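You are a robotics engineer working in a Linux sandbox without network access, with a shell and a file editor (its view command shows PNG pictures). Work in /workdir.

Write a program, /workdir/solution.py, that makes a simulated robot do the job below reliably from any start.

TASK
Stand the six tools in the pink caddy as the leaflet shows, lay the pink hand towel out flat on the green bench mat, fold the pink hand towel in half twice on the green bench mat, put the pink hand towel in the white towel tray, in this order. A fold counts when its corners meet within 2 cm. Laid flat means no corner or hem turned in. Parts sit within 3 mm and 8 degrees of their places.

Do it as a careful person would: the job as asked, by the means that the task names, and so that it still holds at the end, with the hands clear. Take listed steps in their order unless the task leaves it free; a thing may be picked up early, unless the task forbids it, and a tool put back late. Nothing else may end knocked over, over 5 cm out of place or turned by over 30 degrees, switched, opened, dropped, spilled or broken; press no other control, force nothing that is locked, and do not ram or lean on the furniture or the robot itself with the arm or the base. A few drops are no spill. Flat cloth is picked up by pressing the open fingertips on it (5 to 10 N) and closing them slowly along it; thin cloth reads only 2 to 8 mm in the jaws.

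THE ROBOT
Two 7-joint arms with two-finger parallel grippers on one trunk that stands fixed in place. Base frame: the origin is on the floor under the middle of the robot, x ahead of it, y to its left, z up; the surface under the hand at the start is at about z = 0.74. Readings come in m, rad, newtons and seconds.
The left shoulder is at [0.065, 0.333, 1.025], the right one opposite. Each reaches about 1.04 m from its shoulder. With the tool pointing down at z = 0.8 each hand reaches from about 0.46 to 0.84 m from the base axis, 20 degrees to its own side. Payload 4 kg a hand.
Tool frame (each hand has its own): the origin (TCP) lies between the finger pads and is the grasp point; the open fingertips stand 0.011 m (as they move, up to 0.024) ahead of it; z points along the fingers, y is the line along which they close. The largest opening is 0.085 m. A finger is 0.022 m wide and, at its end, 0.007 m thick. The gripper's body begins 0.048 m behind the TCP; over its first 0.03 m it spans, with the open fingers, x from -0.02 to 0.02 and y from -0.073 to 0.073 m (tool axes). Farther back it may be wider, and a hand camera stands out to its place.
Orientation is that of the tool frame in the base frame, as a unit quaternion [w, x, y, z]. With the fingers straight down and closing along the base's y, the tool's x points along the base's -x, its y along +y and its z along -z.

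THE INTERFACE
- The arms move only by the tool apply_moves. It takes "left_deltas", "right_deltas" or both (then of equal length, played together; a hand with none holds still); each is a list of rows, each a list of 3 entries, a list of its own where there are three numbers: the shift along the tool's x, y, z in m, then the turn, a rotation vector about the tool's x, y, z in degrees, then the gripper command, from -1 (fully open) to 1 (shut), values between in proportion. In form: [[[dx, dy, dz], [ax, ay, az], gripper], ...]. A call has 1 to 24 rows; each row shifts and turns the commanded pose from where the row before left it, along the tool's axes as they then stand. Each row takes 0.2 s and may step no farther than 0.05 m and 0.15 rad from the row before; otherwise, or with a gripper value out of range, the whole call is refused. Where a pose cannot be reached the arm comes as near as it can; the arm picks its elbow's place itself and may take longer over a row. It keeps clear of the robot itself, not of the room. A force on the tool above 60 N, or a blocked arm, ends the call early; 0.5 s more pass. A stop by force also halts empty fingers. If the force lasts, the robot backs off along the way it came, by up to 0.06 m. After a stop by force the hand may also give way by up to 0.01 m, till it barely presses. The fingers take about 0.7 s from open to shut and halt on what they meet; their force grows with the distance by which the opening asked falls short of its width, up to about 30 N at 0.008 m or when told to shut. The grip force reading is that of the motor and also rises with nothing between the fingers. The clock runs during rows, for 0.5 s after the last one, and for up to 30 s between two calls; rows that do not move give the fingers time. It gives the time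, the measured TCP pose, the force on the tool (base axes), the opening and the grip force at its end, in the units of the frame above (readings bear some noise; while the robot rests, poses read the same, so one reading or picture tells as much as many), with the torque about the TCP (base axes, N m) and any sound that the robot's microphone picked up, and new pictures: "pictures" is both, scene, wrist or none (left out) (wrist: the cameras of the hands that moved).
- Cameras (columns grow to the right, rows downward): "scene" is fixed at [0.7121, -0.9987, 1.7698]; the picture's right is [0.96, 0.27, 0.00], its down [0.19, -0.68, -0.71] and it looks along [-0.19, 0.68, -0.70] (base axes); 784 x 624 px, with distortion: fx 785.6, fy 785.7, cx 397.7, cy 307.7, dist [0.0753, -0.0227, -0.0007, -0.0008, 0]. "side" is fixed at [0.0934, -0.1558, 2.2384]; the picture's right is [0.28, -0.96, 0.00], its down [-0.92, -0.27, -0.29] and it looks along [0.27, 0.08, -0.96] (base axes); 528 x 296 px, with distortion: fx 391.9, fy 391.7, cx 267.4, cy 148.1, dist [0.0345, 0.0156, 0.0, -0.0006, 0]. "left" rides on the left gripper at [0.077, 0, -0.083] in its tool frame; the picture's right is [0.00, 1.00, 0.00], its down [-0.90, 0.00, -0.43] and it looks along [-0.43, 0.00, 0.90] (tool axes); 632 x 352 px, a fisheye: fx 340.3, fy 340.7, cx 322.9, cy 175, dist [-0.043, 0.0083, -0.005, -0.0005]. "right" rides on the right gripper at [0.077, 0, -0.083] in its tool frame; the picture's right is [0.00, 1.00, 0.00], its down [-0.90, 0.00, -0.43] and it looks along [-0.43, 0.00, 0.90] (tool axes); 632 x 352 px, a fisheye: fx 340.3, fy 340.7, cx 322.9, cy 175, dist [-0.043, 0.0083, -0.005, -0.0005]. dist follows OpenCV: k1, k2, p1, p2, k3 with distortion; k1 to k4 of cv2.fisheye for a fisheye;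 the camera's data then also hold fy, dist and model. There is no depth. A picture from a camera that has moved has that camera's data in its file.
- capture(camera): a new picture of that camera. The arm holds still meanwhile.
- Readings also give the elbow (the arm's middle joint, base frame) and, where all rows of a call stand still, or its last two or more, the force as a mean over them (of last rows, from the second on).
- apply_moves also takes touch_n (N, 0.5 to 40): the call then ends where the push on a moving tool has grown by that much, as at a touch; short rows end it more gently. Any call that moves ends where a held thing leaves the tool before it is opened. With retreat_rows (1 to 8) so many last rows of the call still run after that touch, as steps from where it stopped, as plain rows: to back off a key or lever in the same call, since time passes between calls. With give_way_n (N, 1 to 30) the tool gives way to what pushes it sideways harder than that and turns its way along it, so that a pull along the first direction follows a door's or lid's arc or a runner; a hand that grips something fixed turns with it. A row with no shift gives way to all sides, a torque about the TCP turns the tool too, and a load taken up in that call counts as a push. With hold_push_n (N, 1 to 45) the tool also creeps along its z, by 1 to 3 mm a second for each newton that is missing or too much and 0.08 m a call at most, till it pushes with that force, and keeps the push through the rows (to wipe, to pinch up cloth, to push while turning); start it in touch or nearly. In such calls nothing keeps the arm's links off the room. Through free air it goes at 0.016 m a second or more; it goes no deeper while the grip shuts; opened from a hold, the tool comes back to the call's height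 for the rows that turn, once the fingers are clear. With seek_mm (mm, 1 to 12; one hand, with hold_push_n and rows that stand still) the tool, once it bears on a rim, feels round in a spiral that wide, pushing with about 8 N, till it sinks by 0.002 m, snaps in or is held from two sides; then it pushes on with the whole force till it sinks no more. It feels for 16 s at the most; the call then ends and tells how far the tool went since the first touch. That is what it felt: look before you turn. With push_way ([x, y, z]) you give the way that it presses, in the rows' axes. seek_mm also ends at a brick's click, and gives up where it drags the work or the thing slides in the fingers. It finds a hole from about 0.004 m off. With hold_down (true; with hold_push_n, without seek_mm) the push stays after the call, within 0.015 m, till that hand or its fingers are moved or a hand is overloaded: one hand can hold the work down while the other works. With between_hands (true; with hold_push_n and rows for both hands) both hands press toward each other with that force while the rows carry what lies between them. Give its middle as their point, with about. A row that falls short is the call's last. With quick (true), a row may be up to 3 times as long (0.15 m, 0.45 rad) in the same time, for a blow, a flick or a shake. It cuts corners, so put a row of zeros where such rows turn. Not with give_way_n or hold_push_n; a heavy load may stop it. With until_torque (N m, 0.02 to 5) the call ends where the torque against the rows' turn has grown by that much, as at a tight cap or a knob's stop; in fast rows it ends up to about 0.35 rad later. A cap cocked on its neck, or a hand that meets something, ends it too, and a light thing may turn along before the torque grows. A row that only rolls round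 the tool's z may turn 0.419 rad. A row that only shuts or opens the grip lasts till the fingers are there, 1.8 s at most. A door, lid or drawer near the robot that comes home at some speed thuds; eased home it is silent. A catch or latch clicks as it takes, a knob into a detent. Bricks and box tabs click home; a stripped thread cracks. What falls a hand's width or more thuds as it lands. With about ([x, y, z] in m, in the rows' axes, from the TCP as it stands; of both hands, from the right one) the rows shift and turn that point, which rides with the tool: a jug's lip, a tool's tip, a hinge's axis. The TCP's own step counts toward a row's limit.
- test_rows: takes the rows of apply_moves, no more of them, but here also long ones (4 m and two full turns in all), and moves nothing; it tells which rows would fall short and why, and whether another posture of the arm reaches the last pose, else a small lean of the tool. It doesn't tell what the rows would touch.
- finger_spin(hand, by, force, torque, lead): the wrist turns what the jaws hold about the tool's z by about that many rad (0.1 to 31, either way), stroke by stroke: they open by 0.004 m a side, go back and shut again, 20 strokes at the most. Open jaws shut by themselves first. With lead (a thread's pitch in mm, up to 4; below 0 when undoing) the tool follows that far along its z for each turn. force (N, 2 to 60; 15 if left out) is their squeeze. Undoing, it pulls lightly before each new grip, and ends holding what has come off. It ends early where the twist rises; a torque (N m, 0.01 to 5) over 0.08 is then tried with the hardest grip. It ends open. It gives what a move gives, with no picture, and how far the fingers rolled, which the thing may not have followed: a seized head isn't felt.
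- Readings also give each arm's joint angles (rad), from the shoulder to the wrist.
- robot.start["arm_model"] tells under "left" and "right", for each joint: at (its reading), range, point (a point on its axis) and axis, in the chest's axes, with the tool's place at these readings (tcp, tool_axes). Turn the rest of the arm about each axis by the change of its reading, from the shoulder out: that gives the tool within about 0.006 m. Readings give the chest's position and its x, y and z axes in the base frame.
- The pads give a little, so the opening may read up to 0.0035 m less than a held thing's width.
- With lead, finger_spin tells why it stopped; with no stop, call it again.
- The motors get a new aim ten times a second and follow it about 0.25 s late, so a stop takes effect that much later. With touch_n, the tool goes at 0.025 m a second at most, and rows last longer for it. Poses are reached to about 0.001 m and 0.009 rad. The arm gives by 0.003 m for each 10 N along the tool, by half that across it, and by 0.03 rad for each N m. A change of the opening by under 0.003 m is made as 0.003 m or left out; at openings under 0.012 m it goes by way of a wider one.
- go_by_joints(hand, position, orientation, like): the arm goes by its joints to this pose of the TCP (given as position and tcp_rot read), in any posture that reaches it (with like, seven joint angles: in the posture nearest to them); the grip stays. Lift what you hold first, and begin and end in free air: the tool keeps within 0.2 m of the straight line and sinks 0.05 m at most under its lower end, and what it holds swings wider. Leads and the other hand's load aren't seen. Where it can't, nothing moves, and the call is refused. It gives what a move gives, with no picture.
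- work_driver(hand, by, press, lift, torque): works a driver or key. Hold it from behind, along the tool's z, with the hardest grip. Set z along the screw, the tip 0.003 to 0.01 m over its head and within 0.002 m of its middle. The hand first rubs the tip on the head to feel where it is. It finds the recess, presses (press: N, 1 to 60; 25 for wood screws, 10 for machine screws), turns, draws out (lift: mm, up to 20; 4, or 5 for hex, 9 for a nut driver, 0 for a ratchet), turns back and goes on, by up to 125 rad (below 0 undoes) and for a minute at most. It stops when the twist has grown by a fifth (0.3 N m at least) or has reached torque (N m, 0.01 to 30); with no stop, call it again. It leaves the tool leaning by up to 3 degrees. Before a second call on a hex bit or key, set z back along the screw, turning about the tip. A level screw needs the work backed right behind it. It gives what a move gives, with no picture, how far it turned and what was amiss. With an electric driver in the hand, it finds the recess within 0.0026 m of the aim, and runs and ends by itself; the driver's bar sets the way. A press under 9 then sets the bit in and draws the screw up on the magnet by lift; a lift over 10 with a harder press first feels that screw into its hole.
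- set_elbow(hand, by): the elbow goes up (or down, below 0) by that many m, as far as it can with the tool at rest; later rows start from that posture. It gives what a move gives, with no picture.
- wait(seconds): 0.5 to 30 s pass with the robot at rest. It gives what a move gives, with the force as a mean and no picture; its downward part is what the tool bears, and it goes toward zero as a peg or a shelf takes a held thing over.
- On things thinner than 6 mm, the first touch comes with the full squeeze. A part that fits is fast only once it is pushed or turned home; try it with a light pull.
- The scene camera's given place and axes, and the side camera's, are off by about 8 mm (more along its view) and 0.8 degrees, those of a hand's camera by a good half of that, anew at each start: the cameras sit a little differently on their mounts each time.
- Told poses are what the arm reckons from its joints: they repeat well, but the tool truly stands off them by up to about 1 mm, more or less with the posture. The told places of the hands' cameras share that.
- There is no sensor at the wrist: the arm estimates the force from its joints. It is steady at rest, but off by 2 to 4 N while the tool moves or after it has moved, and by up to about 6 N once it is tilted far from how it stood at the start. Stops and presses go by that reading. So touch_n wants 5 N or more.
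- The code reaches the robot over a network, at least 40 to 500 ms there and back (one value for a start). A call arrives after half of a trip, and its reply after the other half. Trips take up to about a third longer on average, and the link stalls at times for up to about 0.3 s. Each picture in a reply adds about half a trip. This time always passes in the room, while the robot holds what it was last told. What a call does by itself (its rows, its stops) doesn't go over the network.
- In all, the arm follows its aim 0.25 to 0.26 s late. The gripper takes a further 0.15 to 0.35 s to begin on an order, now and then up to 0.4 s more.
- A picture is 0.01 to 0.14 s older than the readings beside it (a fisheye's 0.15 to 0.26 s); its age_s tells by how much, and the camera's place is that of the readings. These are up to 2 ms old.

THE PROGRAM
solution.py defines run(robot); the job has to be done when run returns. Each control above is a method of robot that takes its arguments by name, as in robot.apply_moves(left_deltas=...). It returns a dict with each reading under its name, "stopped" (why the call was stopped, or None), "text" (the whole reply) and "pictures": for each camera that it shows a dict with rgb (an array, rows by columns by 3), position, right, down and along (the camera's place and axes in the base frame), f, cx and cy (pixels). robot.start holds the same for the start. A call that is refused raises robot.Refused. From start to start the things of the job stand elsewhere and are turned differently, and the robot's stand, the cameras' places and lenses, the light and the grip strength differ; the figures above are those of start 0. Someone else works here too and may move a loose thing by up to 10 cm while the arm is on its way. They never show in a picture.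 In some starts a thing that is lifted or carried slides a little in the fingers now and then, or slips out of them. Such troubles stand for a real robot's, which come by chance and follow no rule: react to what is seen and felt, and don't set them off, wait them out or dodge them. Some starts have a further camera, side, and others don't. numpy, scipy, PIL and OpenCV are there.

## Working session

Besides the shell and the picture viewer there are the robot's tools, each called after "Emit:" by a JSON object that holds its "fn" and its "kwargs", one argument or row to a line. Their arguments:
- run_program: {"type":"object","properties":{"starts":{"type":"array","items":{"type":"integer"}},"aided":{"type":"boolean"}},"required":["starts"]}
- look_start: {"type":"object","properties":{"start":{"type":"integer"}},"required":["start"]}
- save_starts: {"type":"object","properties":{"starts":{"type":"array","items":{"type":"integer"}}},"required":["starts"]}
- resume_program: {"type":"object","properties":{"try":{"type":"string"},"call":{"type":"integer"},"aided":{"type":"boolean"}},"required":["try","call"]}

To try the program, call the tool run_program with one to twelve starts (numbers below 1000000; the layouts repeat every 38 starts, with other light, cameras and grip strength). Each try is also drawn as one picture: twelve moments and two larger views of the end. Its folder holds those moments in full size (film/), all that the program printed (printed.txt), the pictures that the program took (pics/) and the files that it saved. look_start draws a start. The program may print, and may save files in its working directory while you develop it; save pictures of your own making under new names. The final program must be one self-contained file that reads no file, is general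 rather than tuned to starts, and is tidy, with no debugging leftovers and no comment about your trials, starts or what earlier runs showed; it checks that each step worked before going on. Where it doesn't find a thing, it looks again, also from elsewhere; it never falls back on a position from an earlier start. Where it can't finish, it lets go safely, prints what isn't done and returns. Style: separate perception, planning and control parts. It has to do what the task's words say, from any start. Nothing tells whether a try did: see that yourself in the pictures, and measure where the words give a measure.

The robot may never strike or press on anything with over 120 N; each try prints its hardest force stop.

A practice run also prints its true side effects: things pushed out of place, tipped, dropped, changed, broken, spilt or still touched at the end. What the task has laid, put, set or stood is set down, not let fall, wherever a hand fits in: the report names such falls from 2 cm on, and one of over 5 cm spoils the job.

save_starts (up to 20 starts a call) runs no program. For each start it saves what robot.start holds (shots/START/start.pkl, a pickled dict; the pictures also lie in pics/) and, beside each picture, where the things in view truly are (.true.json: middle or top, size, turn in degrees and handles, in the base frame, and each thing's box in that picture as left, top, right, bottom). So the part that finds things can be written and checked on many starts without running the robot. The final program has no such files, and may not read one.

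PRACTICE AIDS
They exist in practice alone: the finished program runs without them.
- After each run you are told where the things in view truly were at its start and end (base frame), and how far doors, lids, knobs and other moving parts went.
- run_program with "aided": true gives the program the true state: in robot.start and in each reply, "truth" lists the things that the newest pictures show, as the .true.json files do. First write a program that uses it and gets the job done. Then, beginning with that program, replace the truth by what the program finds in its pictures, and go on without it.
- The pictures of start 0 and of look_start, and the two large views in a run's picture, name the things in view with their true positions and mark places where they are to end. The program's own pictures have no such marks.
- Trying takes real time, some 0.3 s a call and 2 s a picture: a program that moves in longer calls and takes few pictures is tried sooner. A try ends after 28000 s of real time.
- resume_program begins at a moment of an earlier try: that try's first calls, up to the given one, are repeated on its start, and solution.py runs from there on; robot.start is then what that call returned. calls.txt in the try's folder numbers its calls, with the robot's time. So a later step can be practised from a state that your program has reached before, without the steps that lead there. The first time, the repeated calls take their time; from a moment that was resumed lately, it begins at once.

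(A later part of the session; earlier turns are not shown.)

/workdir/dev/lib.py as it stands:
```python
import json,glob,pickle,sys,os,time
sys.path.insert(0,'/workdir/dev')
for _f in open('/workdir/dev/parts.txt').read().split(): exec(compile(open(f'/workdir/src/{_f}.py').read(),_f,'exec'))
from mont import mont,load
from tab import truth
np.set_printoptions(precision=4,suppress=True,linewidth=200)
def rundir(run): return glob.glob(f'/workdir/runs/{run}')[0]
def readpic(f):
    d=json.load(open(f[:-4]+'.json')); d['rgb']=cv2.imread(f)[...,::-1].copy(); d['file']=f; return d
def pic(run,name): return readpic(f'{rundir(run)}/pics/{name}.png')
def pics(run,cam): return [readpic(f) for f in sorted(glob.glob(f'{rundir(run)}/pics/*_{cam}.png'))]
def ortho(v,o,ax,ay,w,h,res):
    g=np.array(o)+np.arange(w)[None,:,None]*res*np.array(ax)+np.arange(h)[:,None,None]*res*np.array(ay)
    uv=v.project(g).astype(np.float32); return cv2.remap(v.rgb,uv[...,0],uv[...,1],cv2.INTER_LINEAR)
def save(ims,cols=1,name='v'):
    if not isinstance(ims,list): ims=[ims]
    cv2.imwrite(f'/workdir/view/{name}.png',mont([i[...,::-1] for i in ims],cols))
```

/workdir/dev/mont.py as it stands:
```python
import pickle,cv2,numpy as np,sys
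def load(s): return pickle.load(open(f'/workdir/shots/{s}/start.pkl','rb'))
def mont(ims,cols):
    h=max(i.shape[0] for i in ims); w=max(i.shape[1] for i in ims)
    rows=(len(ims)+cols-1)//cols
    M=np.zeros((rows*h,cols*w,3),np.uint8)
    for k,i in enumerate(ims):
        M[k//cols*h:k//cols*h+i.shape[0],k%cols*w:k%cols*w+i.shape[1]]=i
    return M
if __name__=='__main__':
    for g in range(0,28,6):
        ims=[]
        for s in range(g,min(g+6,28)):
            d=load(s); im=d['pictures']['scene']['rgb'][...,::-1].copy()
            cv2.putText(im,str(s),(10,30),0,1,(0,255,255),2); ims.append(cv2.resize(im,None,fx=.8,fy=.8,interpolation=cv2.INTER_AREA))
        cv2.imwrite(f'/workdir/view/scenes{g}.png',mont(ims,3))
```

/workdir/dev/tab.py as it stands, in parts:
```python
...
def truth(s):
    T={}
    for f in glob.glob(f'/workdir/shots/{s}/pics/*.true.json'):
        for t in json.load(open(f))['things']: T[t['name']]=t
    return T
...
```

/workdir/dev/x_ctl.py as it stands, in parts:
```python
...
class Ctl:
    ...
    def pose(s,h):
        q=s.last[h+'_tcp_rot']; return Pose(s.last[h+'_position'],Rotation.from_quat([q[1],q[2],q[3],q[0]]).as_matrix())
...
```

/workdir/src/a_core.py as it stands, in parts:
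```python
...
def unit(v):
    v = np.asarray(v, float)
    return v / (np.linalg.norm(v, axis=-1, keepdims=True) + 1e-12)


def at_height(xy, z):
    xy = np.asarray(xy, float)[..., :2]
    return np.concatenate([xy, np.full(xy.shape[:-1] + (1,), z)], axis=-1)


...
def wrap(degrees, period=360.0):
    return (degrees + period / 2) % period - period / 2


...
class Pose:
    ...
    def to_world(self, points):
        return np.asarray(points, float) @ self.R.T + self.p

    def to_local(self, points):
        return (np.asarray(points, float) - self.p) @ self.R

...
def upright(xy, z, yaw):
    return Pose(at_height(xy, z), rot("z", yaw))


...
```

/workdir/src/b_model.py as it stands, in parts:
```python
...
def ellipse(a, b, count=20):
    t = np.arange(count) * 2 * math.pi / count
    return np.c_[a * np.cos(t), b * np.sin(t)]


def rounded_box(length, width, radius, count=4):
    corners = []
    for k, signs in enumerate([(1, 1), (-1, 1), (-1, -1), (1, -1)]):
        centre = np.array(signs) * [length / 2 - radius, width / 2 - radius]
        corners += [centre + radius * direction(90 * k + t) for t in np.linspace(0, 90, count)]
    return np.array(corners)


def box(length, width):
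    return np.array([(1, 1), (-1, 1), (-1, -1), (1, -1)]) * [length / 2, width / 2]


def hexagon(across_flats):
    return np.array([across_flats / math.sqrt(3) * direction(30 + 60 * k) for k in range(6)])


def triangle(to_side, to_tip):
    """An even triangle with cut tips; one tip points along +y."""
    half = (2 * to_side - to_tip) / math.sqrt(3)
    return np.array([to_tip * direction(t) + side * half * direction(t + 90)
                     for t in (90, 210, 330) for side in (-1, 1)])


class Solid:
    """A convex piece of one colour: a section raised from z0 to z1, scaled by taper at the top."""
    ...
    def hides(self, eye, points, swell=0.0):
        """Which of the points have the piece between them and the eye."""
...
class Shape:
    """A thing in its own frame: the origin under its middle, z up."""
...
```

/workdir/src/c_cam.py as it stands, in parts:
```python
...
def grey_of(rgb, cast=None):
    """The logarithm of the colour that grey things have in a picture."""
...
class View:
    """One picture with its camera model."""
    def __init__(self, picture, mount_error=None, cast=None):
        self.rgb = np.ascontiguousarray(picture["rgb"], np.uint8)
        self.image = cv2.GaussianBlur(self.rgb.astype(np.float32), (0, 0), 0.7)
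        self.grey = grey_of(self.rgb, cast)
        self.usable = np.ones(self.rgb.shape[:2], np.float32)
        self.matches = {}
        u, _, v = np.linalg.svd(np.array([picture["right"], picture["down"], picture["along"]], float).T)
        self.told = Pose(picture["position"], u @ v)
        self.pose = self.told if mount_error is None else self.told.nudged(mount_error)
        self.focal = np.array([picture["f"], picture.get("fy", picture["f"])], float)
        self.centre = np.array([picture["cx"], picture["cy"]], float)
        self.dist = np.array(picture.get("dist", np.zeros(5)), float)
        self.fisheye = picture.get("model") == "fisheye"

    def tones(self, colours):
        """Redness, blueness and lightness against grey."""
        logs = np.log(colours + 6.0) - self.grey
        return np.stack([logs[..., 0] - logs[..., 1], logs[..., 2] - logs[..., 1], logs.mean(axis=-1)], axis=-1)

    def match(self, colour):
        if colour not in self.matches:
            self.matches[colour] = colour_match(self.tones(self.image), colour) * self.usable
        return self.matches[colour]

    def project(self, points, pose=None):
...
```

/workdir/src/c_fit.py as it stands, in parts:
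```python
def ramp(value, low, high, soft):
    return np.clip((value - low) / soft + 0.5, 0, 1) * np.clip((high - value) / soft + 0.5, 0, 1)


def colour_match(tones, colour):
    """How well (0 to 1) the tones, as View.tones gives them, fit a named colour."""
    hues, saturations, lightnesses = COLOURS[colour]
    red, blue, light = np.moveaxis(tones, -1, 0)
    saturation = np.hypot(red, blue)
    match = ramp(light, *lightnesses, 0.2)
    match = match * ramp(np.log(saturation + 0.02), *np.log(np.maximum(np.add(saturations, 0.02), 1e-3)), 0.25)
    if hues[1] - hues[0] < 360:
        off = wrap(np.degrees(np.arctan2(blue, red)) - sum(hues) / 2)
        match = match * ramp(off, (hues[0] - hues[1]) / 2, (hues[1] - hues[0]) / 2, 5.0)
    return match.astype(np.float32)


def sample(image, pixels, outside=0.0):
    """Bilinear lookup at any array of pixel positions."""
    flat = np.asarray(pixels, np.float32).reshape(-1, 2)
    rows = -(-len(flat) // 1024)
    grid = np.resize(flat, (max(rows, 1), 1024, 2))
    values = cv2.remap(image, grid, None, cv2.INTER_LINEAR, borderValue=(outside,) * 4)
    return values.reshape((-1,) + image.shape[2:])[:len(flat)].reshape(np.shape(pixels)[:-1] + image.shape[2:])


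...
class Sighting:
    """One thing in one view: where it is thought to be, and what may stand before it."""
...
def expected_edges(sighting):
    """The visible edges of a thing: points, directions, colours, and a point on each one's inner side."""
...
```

View /workdir/view/v.png

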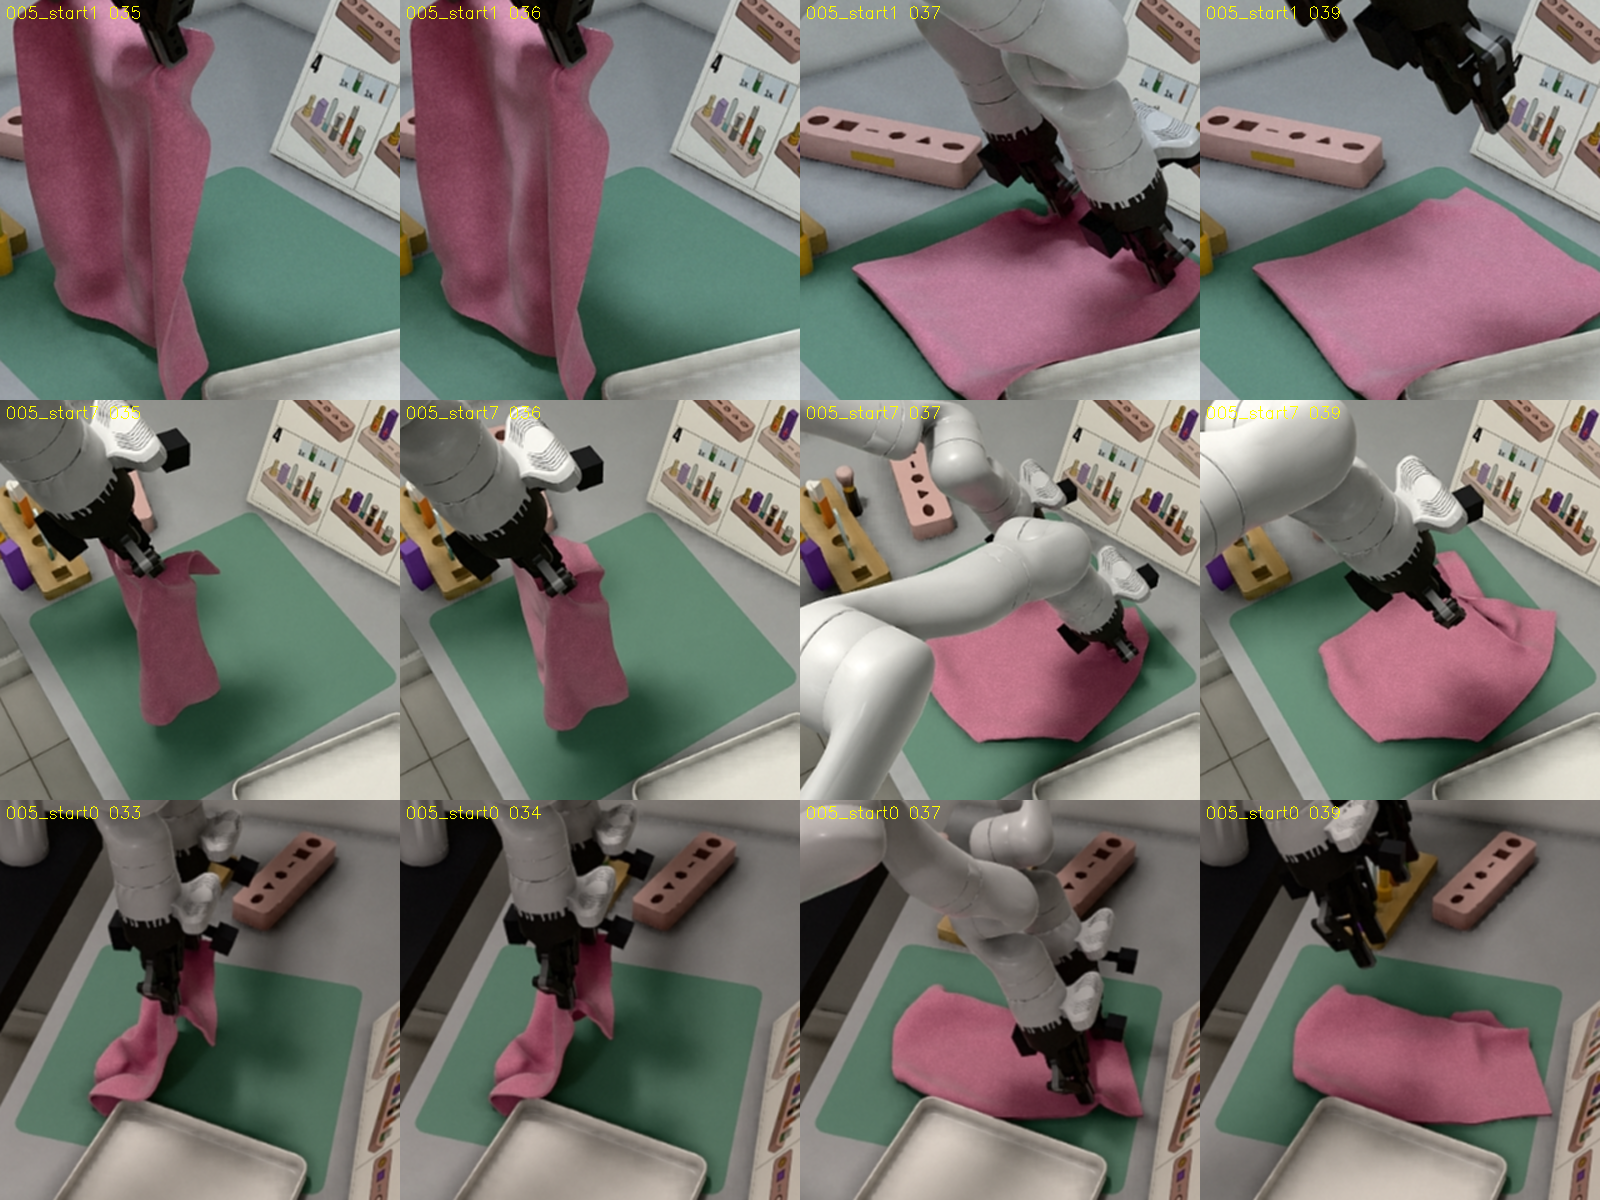

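```bash
cd /workdir; cat >> src/b_model.py <<'E'

    @property
    def footprint(self):
        return self.solids[0].section


@dataclass(eq=False)
class Tool(Shape):
    """A tool, with where it stands in caddy and board and how it is gripped."""
    hole: np.ndarray = None
    in_caddy: float = 0.0
    in_board: float = 0.0
    symmetry: int = 360
    flats: tuple = ()
    grip_height: float = 0.0
    grip_width: float = 0.0


def circle(diameter):
    return ellipse(diameter / 2, diameter / 2)


EVERY_WAY = tuple(range(0, 180, 30))
PEN_SECTION = triangle(0.0055, 0.0101)

# In the leaflet's order. A tool looks the same again after a turn by its symmetry (0 if it is
# round). Flats are the turns of the hand against the tool at which the pads meet faces.
TOOLS = [
    Tool("almond oil bottle", [Solid("amber", circle(0.026), 0, 0.042), Solid("amber", circle(0.026), 0.042, 0.047, 0.7),
                               Solid("amber", circle(0.016), 0.047, 0.08)],
         hole=circle(0.0272), in_caddy=-0.095, in_board=0.02, symmetry=0, flats=EVERY_WAY,
         grip_height=0.074, grip_width=0.016),
    Tool("shine block", [Solid("purple", box(0.024, 0.024), 0, 0.09)],
         hole=box(0.0252, 0.0252), in_caddy=-0.055, in_board=0.101, symmetry=90, flats=(0, 90),
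         grip_height=0.075, grip_width=0.024),
    Tool("dusting brush", [Solid("black", hexagon(0.018), 0, 0.058), Solid("amber", circle(0.017), 0.058, 0.068),
                           Solid("bristle", circle(0.016), 0.068, 0.087, 1.72),
                           Solid("bristle", circle(0.0275), 0.087, 0.098, 0.62)],
         hole=hexagon(0.0192), in_caddy=0.0175, in_board=-0.103, symmetry=60, flats=(30, 90, 150),
         grip_height=0.062, grip_width=0.018),
    Tool("glass nail file", [Solid("teal", box(0.016, 0.004), 0, 0.048), Solid("glass", box(0.016, 0.004), 0.048, 0.123)],
         hole=box(0.0172, 0.0052), in_caddy=-0.0175, in_board=0.062, symmetry=180, flats=(0,),
         grip_height=0.092, grip_width=0.004),
    Tool("balm stick", [Solid("green", ellipse(0.013, 0.008), 0, 0.046), Solid("white", ellipse(0.013, 0.008), 0.046, 0.074)],
         hole=ellipse(0.0136, 0.0086), in_caddy=0.095, in_board=-0.06, symmetry=180, flats=(0,),
         grip_height=0.066, grip_width=0.016),
    Tool("corrector pen", [Solid("orange", PEN_SECTION, 0, 0.078), Solid("white", PEN_SECTION, 0.078, 0.112)],
         hole=triangle(0.0061, 0.0107), in_caddy=0.055, in_board=-0.02, symmetry=120, flats=(0, 60, 120),
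         grip_height=0.085, grip_width=0.0156),
]
CADDY = Shape("caddy", [Solid("caddy", rounded_box(0.24, 0.07, 0.011), 0, 0.04)],
              [at_height(tool.hole + [tool.in_caddy, 0], 0.039) for tool in TOOLS], 0.005)
BOARD = Shape("parts board", [Solid("wood", rounded_box(0.246, 0.08, 0.008), 0, 0.024)],
              [at_height(tool.hole + [tool.in_board, 0], 0.0235) for tool in TOOLS], 0.005)
MAT = Shape("bench mat", [Solid("mat", rounded_box(0.42, 0.40, 0.02), -0.001, 0)], spacing=0.008)
TRAY = Shape("towel tray", [Solid("white", rounded_box(0.215, 0.265, 0.02), 0, 0.03)], spacing=0.008)
SOCKET_FLOOR = 0.004
E
cat > dev/ovl.py <<'E'
exec(open('/workdir/dev/lib.py').read())
cal=pickle.load(open('/workdir/dev/cal005.pkl','rb'))
TN={t.name:t for t in TOOLS}
def true_world(T):
    W={}
    for t in TOOLS:
        x=T.get(t.name)
        if x and not x['tilt']: W[t]=upright(x['centre'],x['foot_top_z'][0],x['yaw'])
    for sh,n in((CADDY,'manicure caddy'),(BOARD,'left manicure caddy parts board')): W[sh]=upright(T[n]['centre'],0.74,T[n]['yaw'])
    W[MAT]=upright(T['green bench mat']['top'],0.74,0); W[TRAY]=upright(T['towel tray']['top'],0.74,T['towel tray']['yaw'])
    return W
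def overlay(s,sc=2,im=None,col=(0,255,255)):
    if im is None: im=cv2.resize(s.view.rgb,None,fx=sc,fy=sc,interpolation=cv2.INTER_CUBIC)
    for pts,al,c,mid,h in expected_edges(s):
        for u in s.view.project(s.pose.to_world(pts),s.camera): cv2.circle(im,(int((u[0]+.5)*sc),int((u[1]+.5)*sc)),1 if sc>2 else 0,col,-1)
    return im
def draw(v,W,sc=2):
    im=None
    for sh,P in W.items(): im=overlay(Sighting(v,sh,P,[(a,b) for a,b in W.items() if a is not sh and a is not MAT]),sc,im)
    return im
if __name__=='__main__':
    ims=[]
    for s,k in((1,5),(5,5),(7,6),(0,5)):
        v=View(pics(f'005_start{s}','left')[k],cal[s][:6]); ims.append(draw(v,true_world(truth(s)),3)[:850,400:1500])
    save(ims,2)
    # colours
    import collections; C=collections.defaultdict(list)
    for s in (0,1,5,7):
        W=true_world(truth(s)); PP=pics(f'005_start{s}','left')[:7]; g=grey_of(PP[0]['rgb']); cast=np.median([(lambda g:g-g.mean())(grey_of(p['rgb'])) for p in PP],axis=0)
        for p in PP[1:]:
            v=View(p,cal[s][:6],cast)
            for t in TOOLS:
                for so in t.solids:
                    pts=W[t].to_world(np.array([[0,0,z] for z in np.linspace(so.z0+.002,so.z1-.002,12)]))
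                    d=unit(at_height(v.pose.p-W[t].p,0)); pts=pts+d*np.abs(so.section).max(0).min()*min(1,so.corners[-1,:2].dot(so.corners[-1,:2])**.5/np.linalg.norm(so.section[-1]))
                    ok=np.ones(len(pts),bool)
                    for o,Q in W.items():
                        for s2 in o.solids:
                            if s2 is not so and o is not MAT: ok&=~s2.hides(Q.to_local(v.pose.p),Q.to_local(pts),0.002 if o is not t else 0)
                    u=v.project(pts); ok&=(u>5).all(1)&(u<[627,235]).all(1)
                    if ok.any(): C[t.name,so.colour,s].append(v.tones(sample(v.image,u[ok])))
    for k,x in sorted(C.items()):
        x=np.vstack(x); hue=np.degrees(np.arctan2(x[:,1],x[:,0])); m=np.degrees(np.arctan2(*np.median(x[:,1::-1],0))); hue=m+wrap(hue-m)
        print(k,len(x),'hue',np.percentile(hue,[5,50,95]).round(),'sat',np.percentile(np.hypot(x[:,0],x[:,1]),[5,50,95]).round(2),'light',np.percentile(x[:,2],[5,50,95]).round(2))
E
python3 dev/ovl.py
```

```text
('almond oil bottle', 'amber', 0) 120 hue [-80. -78. -73.] sat [1.2 1.9 2.4] light [-1.36 -0.96 -0.46]
('almond oil bottle', 'amber', 1) 122 hue [-81. -77. -72.] sat [0.72 1.46 2.17] light [-1.49 -0.88 -0.31]
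('almond oil bottle', 'amber', 5) 83 hue [-81. -76. -75.] sat [1.27 1.5  2.21] light [-1.41 -1.18 -0.64]
('almond oil bottle', 'amber', 7) 97 hue [-80. -79. -71.] sat [0.97 1.97 2.19] light [-1.57 -0.95 -0.63]
('balm stick', 'green', 0) 17 hue [-112. -103.  -97.] sat [0.69 1.44 1.71] light [-1.76 -1.42 -0.92]
('balm stick', 'green', 1) 17 hue [-111. -103.  -94.] sat [0.75 1.41 1.67] light [-1.79 -1.49 -0.99]
('balm stick', 'green', 5) 17 hue [-115. -100.  -90.] sat [0.52 1.49 1.79] light [-1.71 -1.45 -0.7 ]
('balm stick', 'green', 7) 13 hue [-120. -102.  -92.] sat [0.8  1.5  1.72] light [-1.89 -1.68 -1.18]
('balm stick', 'white', 0) 36 hue [-73. -54. -50.] sat [0.06 0.12 0.2 ] light [-0.35 -0.17 -0.06]
('balm stick', 'white', 1) 29 hue [-62. -45. -38.] sat [0.08 0.14 0.18] light [-0.53 -0.26 -0.04]
('balm stick', 'white', 5) 36 hue [-70. -61. -56.] sat [0.04 0.12 0.2 ] light [-0.39 -0.13  0.04]
('balm stick', 'white', 7) 36 hue [-73. -58. -47.] sat [0.05 0.15 0.29] light [-0.77 -0.49 -0.21]
('corrector pen', 'orange', 0) 28 hue [-72. -69. -60.] sat [0.69 1.91 2.16] light [-1.48 -1.13 -0.51]
('corrector pen', 'orange', 1) 31 hue [-71. -70. -59.] sat [0.89 1.94 2.13] light [-1.42 -1.12 -0.69]
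('corrector pen', 'orange', 5) 36 hue [-73. -71. -65.] sat [1.23 1.99 2.31] light [-1.46 -1.19 -0.8 ]
('corrector pen', 'orange', 7) 34 hue [-73. -70. -58.] sat [0.54 2.03 2.28] light [-1.67 -1.31 -0.46]
('corrector pen', 'white', 0) 36 hue [-66. -49. -40.] sat [0.08 0.1  1.52] light [-0.88 -0.1   0.07]
('corrector pen', 'white', 1) 36 hue [-62. -58. -42.] sat [0.09 0.11 1.16] light [-0.71 -0.    0.13]
('corrector pen', 'white', 5) 36 hue [-61. -56. -44.] sat [0.06 0.12 1.08] light [-0.63 -0.07  0.02]
('corrector pen', 'white', 7) 36 hue [-70. -57. -45.] sat [0.04 0.12 1.77] light [-1.04 -0.21  0.03]
('dusting brush', 'amber', 0) 14 hue [-80. -79. -61.] sat [0.18 1.81 2.06] light [-0.97 -0.89 -0.35]
('dusting brush', 'amber', 1) 36 hue [-80. -77. -75.] sat [1.1  1.61 2.16] light [-1.08 -0.82 -0.71]
('dusting brush', 'amber', 5) 36 hue [-80. -78. -76.] sat [1.33 1.74 2.03] light [-1.25 -1.13 -0.71]
('dusting brush', 'amber', 7) 18 hue [-77. -76. -64.] sat [0.3  0.99 1.13] light [-1.1  -0.7  -0.62]
('dusting brush', 'black', 0) 46 hue [-210.  -63.   18.] sat [0.01 0.07 0.21] light [-2.41 -1.96 -0.41]
('dusting brush', 'black', 1) 40 hue [-209.  -64.  104.] sat [0.01 0.35 1.09] light [-2.52 -1.64 -0.42]
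('dusting brush', 'black', 5) 21 hue [-77. -76. -73.] sat [1.05 1.33 1.61] light [-2.23 -2.02 -1.76]
('dusting brush', 'black', 7) 32 hue [-90. -60. -26.] sat [0.02 0.11 0.42] light [-2.91 -1.89 -0.97]
('dusting brush', 'bristle', 0) 34 hue [-42. -12.  -9.] sat [0.16 0.19 0.53] light [-1.3  -0.21  0.13]
('dusting brush', 'bristle', 1) 59 hue [-53. -16.  -9.] sat [0.15 0.17 0.61] light [-1.08 -0.15  0.17]
('dusting brush', 'bristle', 5) 58 hue [-45. -15. -10.] sat [0.16 0.18 0.38] light [-0.97 -0.29  0.15]
('dusting brush', 'bristle', 7) 44 hue [-38. -12.  -7.] sat [0.16 0.2  0.27] light [-0.79 -0.44  0.03]
('glass nail file', 'glass', 0) 36 hue [-172. -156. -112.] sat [0.07 0.08 0.11] light [-0.48 -0.19  0.01]
('glass nail file', 'glass', 1) 47 hue [-158. -144.  -98.] sat [0.07 0.08 0.11] light [-0.34 -0.1   0.13]
('glass nail file', 'glass', 5) 36 hue [-186. -168. -102.] sat [0.06 0.08 0.12] light [-0.29 -0.04  0.21]
('glass nail file', 'glass', 7) 48 hue [-187. -155. -107.] sat [0.06 0.09 0.12] light [-0.31 -0.22 -0.01]
('glass nail file', 'teal', 0) 17 hue [-143. -104.  -76.] sat [0.22 0.3  0.46] light [-1.07 -0.62 -0.48]
('glass nail file', 'teal', 1) 24 hue [-162. -133.  -99.] sat [0.2  0.3  0.92] light [-1.37 -0.72 -0.38]
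('glass nail file', 'teal', 5) 16 hue [-142. -110.  -94.] sat [0.2  0.29 0.57] light [-1.08 -0.63 -0.38]
('glass nail file', 'teal', 7) 23 hue [-159. -142.  -91.] sat [0.23 0.41 0.77] light [-1.46 -0.91 -0.49]
('shine block', 'purple', 0) 27 hue [49. 56. 60.] sat [0.71 0.98 1.46] light [-1.23 -0.58 -0.08]
('shine block', 'purple', 1) 33 hue [51. 55. 60.] sat [0.66 1.08 1.66] light [-1.48 -0.83 -0.52]
('shine block', 'purple', 5) 47 hue [46. 55. 60.] sat [0.73 1.23 1.85] light [-1.89 -0.99 -0.14]
('shine block', 'purple', 7) 21 hue [47. 57. 60.] sat [0.81 1.1  1.81] light [-1.61 -0.89 -0.39]
```

View /workdir/view/v.png

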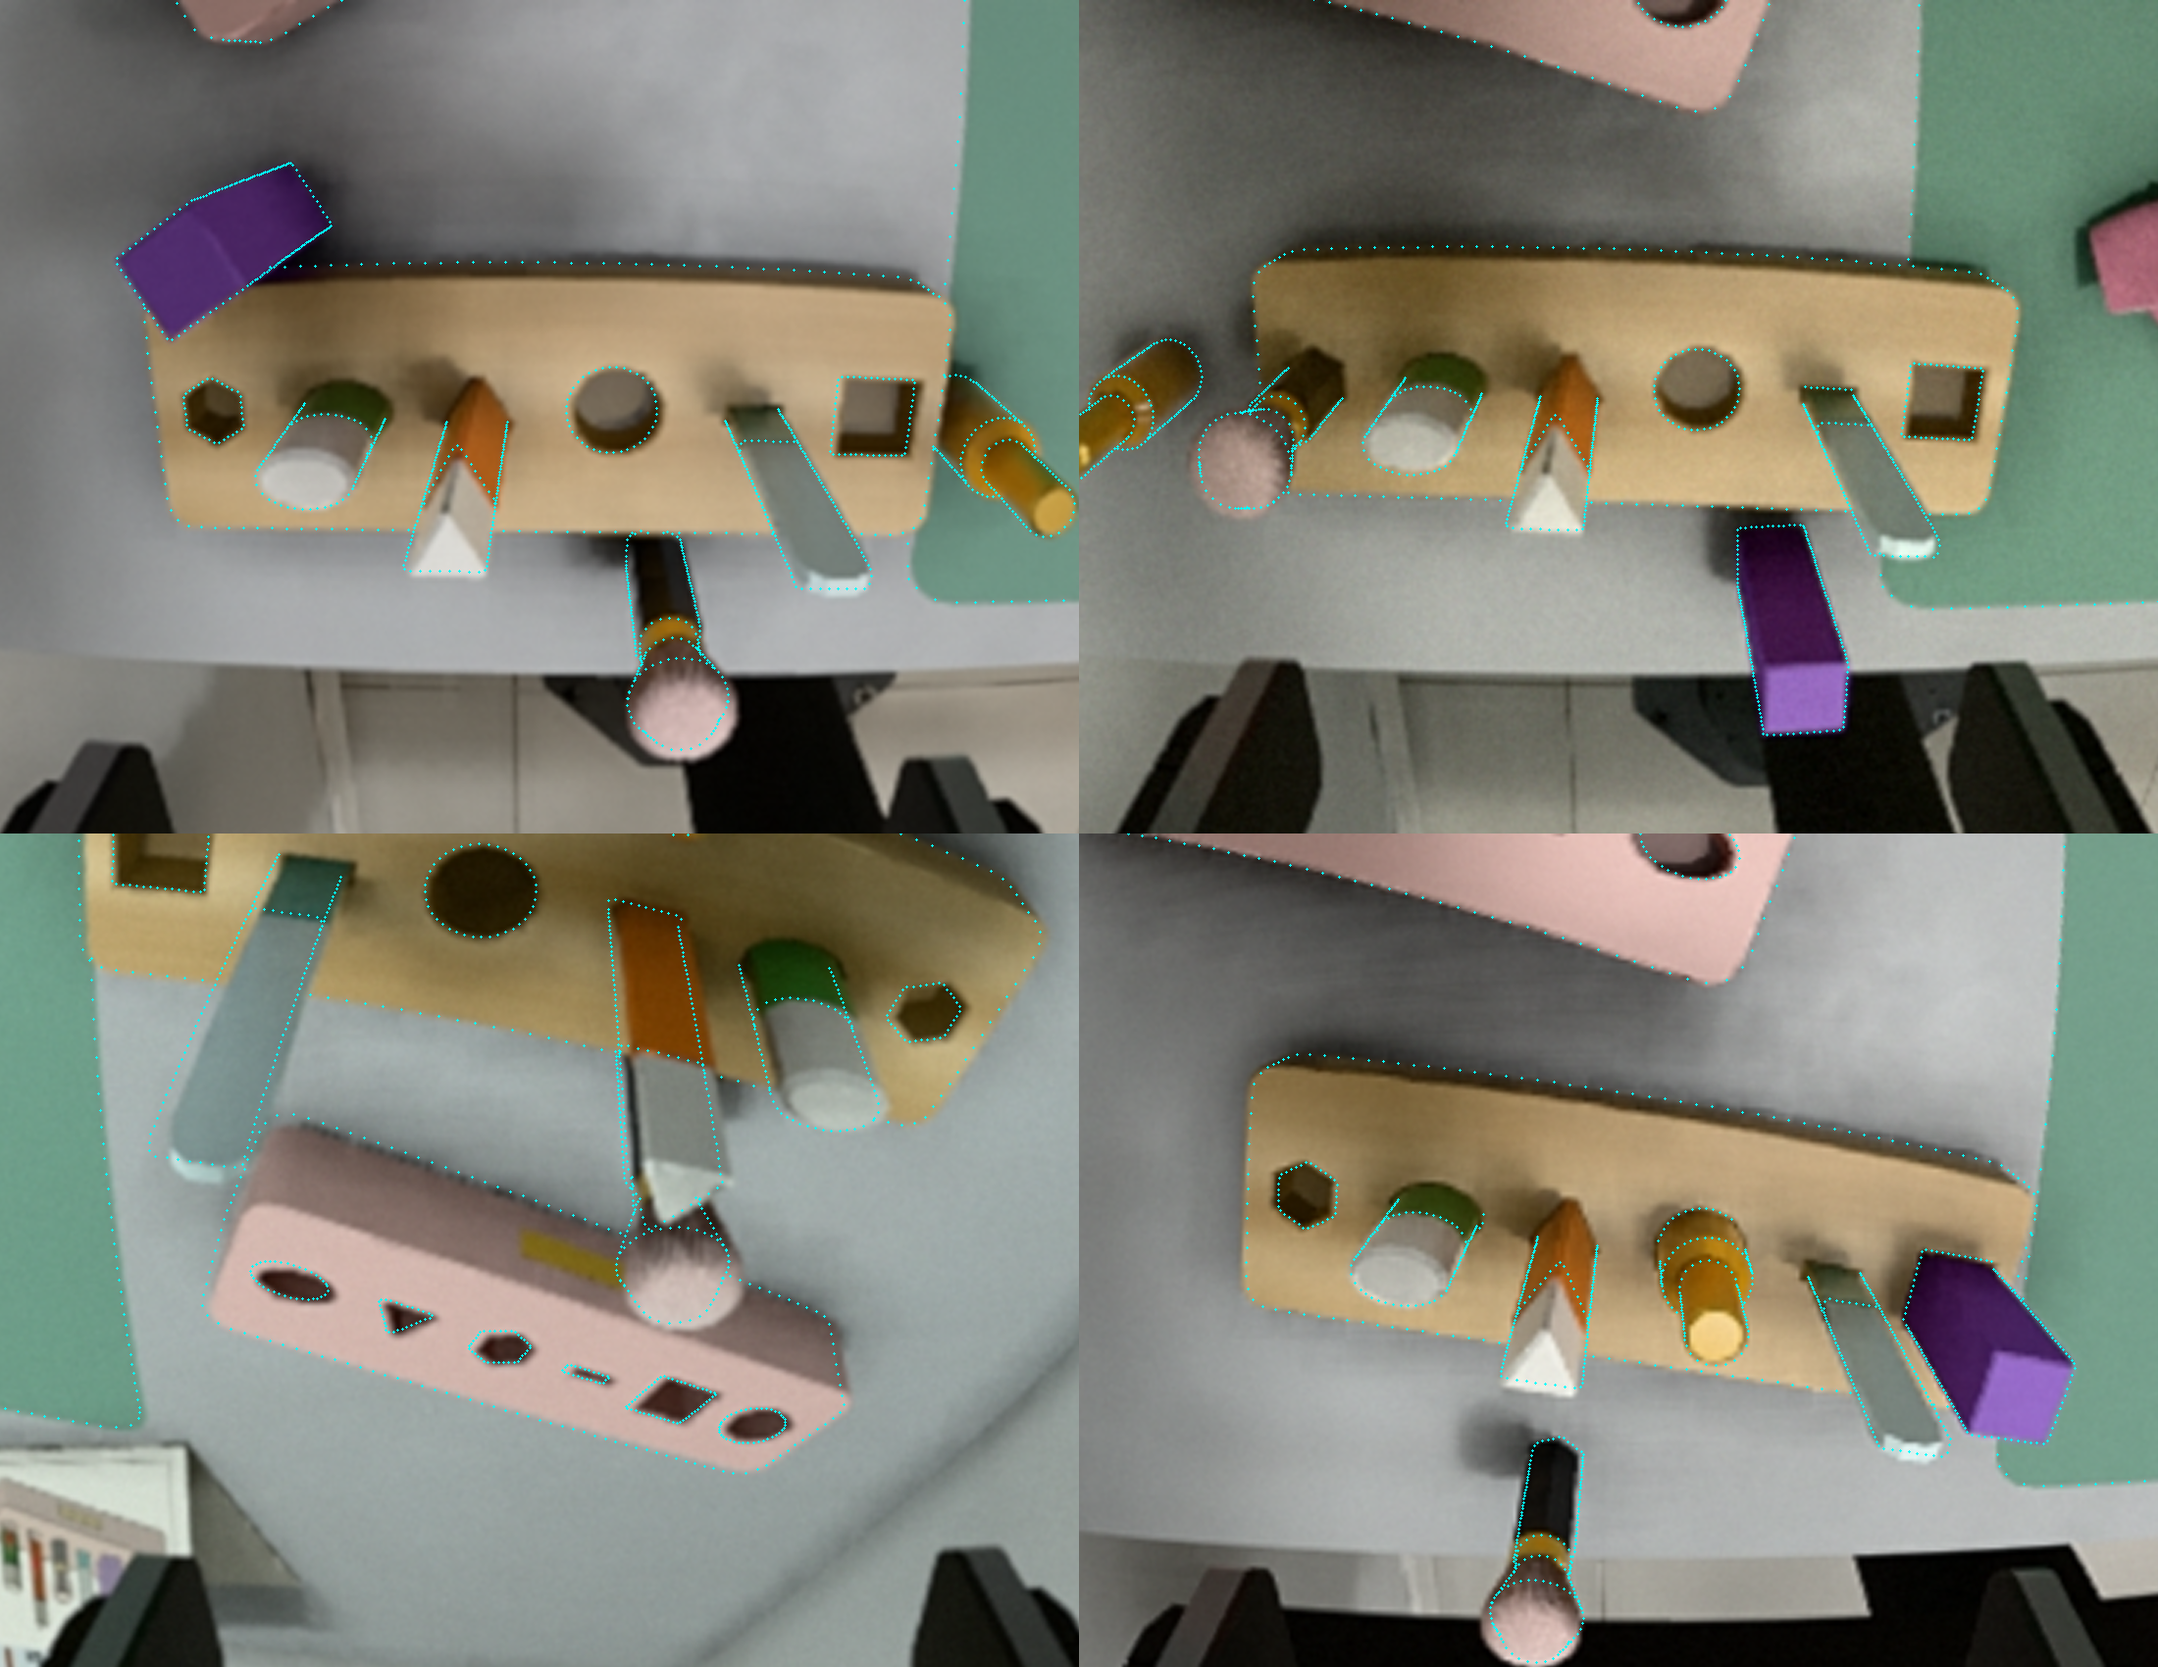

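```bash
cd /workdir; python3 - <<'E'
import re
s=open('src/c_cam.py').read()
s=s.replace('''        """Redness, blueness and lightness against grey."""
        logs = np.log(colours + 6.0) - self.grey
        return np.stack([logs[..., 0] - logs[..., 1], logs[..., 2] - logs[..., 1], logs.mean(axis=-1)], axis=-1)
''','''        """Hue (degrees), saturation and lightness (1 for the bench), with the colour cast taken out."""
        red, green, blue = np.moveaxis((colours + 6.0) * np.exp(-self.grey).astype(np.float32), -1, 0)
        light = np.maximum(np.maximum(red, green), blue)
        hue = np.degrees(np.arctan2(math.sqrt(3) * (green - blue), 2 * red - green - blue))
        return hue, (light - np.minimum(np.minimum(red, green), blue)) / (light + 0.03), light
''')
s=s.replace('''            self.matches[colour] = colour_match(self.tones(self.image), colour) * self.usable''','''            self.matches[colour] = colour_match(self.image_tones, colour) * self.usable''')
s=s.replace('''        self.matches = {}
''','''        self.image_tones, self.matches = self.tones(self.image), {}
''')
open('src/c_cam.py','w').write(s)
s=open('src/c_fit.py').read()
a=s.index('def colour_match'); b=s.index('def sample')
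s=s[:a]+'''def colour_match(tones, colour):
    """How well (0 to 1) the tones, as View.tones gives them, fit a named colour."""
    (hue, saturation, light), (hues, saturations, lights) = tones, COLOURS[colour]
    match = ramp(light, *lights, 0.06) * ramp(saturation, *saturations, 0.03)
    if hues:
        half = (hues[1] - hues[0]) / 2
        match = match * ramp(wrap(hue - hues[0] - half), -half, half, 3.0)
    return match.astype(np.float32)


'''+s[b:]
open('src/c_fit.py','w').write(s)
E
cat > dev/col.py <<'E'
exec(open('/workdir/dev/ovl.py').read().split("if __name__")[0])
import collections; C=collections.defaultdict(list)
def collect(v,W,key,towel=None):
    for t in W:
        for so in t.solids:
            if t in TOOLS:
                pts=W[t].to_world(np.array([[0,0,z] for z in np.linspace(so.z0+.003,so.z1-.003,12)]))
                d=unit(at_height(v.pose.p-W[t].p,0)); pts=pts+d*np.abs(so.section).max(0).min()*min(1,so.corners[-1,:2].dot(so.corners[-1,:2])**.5/np.linalg.norm(so.section[-1]))
            else:
                m=so.section.max(0); f=np.array([(a,b) for a in np.linspace(-.75,.75,9) for b in (-.62,.62)]); pts=W[t].to_world(at_height(f*m,so.z1+.001 if t is not TRAY else .004))
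            ok=np.ones(len(pts),bool)
            for o,Q in W.items():
                for s2 in o.solids:
                    if s2 is not so and o is not MAT: ok&=~s2.hides(Q.to_local(v.pose.p),Q.to_local(pts),0.002 if o is not t else 0)
            u=v.project(pts); ok&=(u>5).all(1)&(u<([627,235] if v.fisheye else np.array(v.rgb.shape[1::-1])-5)).all(1)
            if ok.any(): C[t.name,so.colour,key].append(np.array(v.tones(sample(v.image,u[ok]))).T)
for s in (0,1,5,7):
    W=true_world(truth(s)); PP=pics(f'005_start{s}','left')[:7]; cast=np.median([(lambda g:g-g.mean())(grey_of(p['rgb'])) for p in PP],axis=0)
    for p in PP[1:]: collect(View(p,cal[s][:6],cast),W,'cal')
for s in range(28):
    W=true_world(truth(s)); D=load(s)
    for cam in ('scene','left','right'):
        v=View(D['pictures'][cam]); collect(v,{k:W[k] for k in(CADDY,BOARD,MAT,TRAY)},cam if cam=='scene' else 'wrist')
        t=truth(s)['pink hand towel']; c=np.array(t['corners']); pts=np.array([t['centre']+(k-t['centre'])*f for k in c for f in(.1,.25,.4,.55)]); u=v.project(pts); ok=(u>5).all(1)&(u<([627,235] if v.fisheye else [780,620])).all(1)
        if ok.any(): C['towel','towel',cam if cam=='scene' else 'wrist'].append(np.array(v.tones(sample(v.image,u[ok]))).T)
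for k,x in sorted(C.items()):
    x=np.vstack(x); hue=x[:,0]; m=np.degrees(np.arctan2(np.median(np.sin(np.radians(hue))),np.median(np.cos(np.radians(hue))))); hue=m+wrap(hue-m); q=[3,15,50,85,97]
    print(k,len(x),'hue',np.percentile(hue,q).round(),'sat',np.percentile(x[:,1],q).round(2),'light',np.percentile(x[:,2],q).round(2))
E
python3 dev/col.py
```

```text
('almond oil bottle', 'amber', 'cal') 422 hue [37. 38. 40. 41. 43.] sat [0.59 0.75 0.84 0.89 0.9 ] light [0.42 0.64 0.89 1.12 1.25]
('balm stick', 'green', 'cal') 66 hue [ 64.  70.  79.  95. 101.] sat [0.31 0.58 0.7  0.73 0.77] light [0.29 0.33 0.4  0.49 0.62]
('balm stick', 'white', 'cal') 137 hue [25. 31. 36. 39. 43.] sat [0.06 0.08 0.16 0.21 0.27] light [0.58 0.68 0.86 0.96 1.01]
('bench mat', 'mat', 'cal') 110 hue [-16. 152. 153. 155. 156.] sat [0.23 0.23 0.24 0.25 0.34] light [0.7  0.89 0.97 1.04 1.07]
('bench mat', 'mat', 'scene') 465 hue [-21. 140. 155. 160. 254.] sat [0.02 0.24 0.27 0.34 0.44] light [0.46 0.71 0.88 1.01 1.44]
('bench mat', 'mat', 'wrist') 697 hue [-19. -16. 153. 156. 160.] sat [0.15 0.23 0.25 0.34 0.44] light [0.5  0.71 0.9  1.03 1.27]
('caddy', 'caddy', 'cal') 254 hue [ 4.  5.  6.  9. 11.] sat [0.17 0.18 0.2  0.23 0.25] light [0.85 1.02 1.38 1.49 1.56]
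('caddy', 'caddy', 'scene') 504 hue [-132.   -6.    3.    7.   42.] sat [0.01 0.07 0.19 0.23 0.47] light [0.36 0.77 1.22 1.34 1.44]
('caddy', 'caddy', 'wrist') 550 hue [ 2.  4.  5.  7. 10.] sat [0.16 0.18 0.2  0.21 0.24] light [0.86 1.08 1.29 1.4  1.53]
('corrector pen', 'orange', 'cal') 131 hue [27. 28. 29. 30. 32.] sat [0.48 0.78 0.88 0.9  0.91] light [0.58 0.7  0.85 0.97 1.08]
('corrector pen', 'white', 'cal') 144 hue [24. 26. 34. 37. 40.] sat [0.05 0.1  0.13 0.47 0.82] light [0.83 0.94 1.05 1.14 1.2 ]
('dusting brush', 'amber', 'cal') 102 hue [39. 39. 41. 42. 43.] sat [0.33 0.72 0.84 0.87 0.88] light [0.44 0.71 0.89 0.99 1.04]
('dusting brush', 'black', 'cal') 139 hue [-129.   25.   38.   54.  203.] sat [0.01 0.02 0.13 0.66 0.74] light [0.07 0.13 0.22 0.58 0.67]
('dusting brush', 'bristle', 'cal') 194 hue [ 5.  7. 10. 20. 27.] sat [0.16 0.16 0.19 0.39 0.48] light [0.46 0.52 0.86 1.2  1.32]
('glass nail file', 'glass', 'cal') 167 hue [ 71. 102. 149. 177. 185.] sat [0.05 0.06 0.07 0.09 0.11] light [0.69 0.8  0.88 1.08 1.24]
('glass nail file', 'teal', 'cal') 80 hue [ 52.  64.  96. 141. 156.] sat [0.14 0.18 0.27 0.37 0.46] light [0.33 0.42 0.54 0.67 0.75]
('parts board', 'wood', 'cal') 192 hue [33. 35. 36. 38. 39.] sat [0.31 0.32 0.38 0.47 0.55] light [0.68 0.79 1.18 1.29 1.36]
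('parts board', 'wood', 'scene') 504 hue [-91.  27.  37.  41.  77.] sat [0.04 0.23 0.43 0.59 0.87] light [0.46 0.67 0.9  1.11 1.24]
('parts board', 'wood', 'wrist') 807 hue [-89.  34.  36.  38.  56.] sat [0.07 0.29 0.37 0.46 0.61] light [0.68 0.8  1.02 1.2  1.34]
('shine block', 'purple', 'cal') 128 hue [-91. -89. -84. -70. -64.] sat [0.45 0.5  0.56 0.63 0.68] light [0.26 0.44 0.63 0.88 1.17]
('towel', 'towel', 'scene') 448 hue [-23. -21. -19. -17. -12.] sat [0.32 0.36 0.41 0.52 0.66] light [0.45 0.66 0.97 1.19 1.32]
('towel', 'towel', 'wrist') 778 hue [-22. -20. -18. -16. -12.] sat [0.3  0.34 0.39 0.49 0.61] light [0.52 0.69 0.96 1.19 1.33]
('towel tray', 'white', 'scene') 504 hue [-131.  -24.   26.   41.   54.] sat [0.   0.01 0.02 0.03 0.04] light [1.03 1.19 1.41 1.55 1.62]
('towel tray', 'white', 'wrist') 578 hue [-105.   18.   35.   42.   59.] sat [0.   0.01 0.03 0.05 0.08] light [0.82 1.13 1.29 1.42 1.54]
```

```bash
cd /workdir; cat > dev/t1.py <<'E'
exec(open('/workdir/dev/lib.py').read())
ims=[]
for s in range(28):
    T=truth(s); m=np.array(T['green bench mat']['top']); v=View(load(s)['pictures']['scene'])
    im=ortho(v,m+[0.45,0.7,0],[0,-1,0],[-1,0,0],433,240,0.003)
    for y in(-.4,-.2,0,.2,.4): cv2.line(im,(int((.7-y)/.003),60),(int((.7-y)/.003),105),(0,255,255))
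    cv2.line(im,(0,100),(433,100),(0,255,255)); cv2.putText(im,str(s),(5,18),0,.6,(255,255,0),2); ims.append(im)
    if 'manicure caddy leaflet' in T: print(s,T['manicure caddy leaflet'],m)
save(ims,4)
E
python3 dev/t1.py
```

```text
20 {'name': 'manicure caddy leaflet', 'centre': [0.788, -0.12, 0.873], 'size': [0.42, 0.193, 0.265], 'yaw': -72.0, 'tilt': 0, 'foot_top_z': [0.74, 1.005], 'box': [-1, 184, 288, 453]} [ 0.438 -0.12   0.74 ]
24 {'name': 'manicure caddy leaflet', 'centre': [0.875, -0.037, 0.873], 'size': [0.42, 0.193, 0.265], 'yaw': -74.0, 'tilt': 0, 'foot_top_z': [0.74, 1.005], 'box': [46, 256, 300, 499]} [ 0.538 -0.12   0.74 ]
26 {'name': 'manicure caddy leaflet', 'centre': [0.831, -0.06, 0.873], 'size': [0.42, 0.193, 0.265], 'yaw': -91.0, 'tilt': 0, 'foot_top_z': [0.74, 1.005], 'box': [-7, 242, 276, 490]} [ 0.488 -0.07   0.74 ]
```

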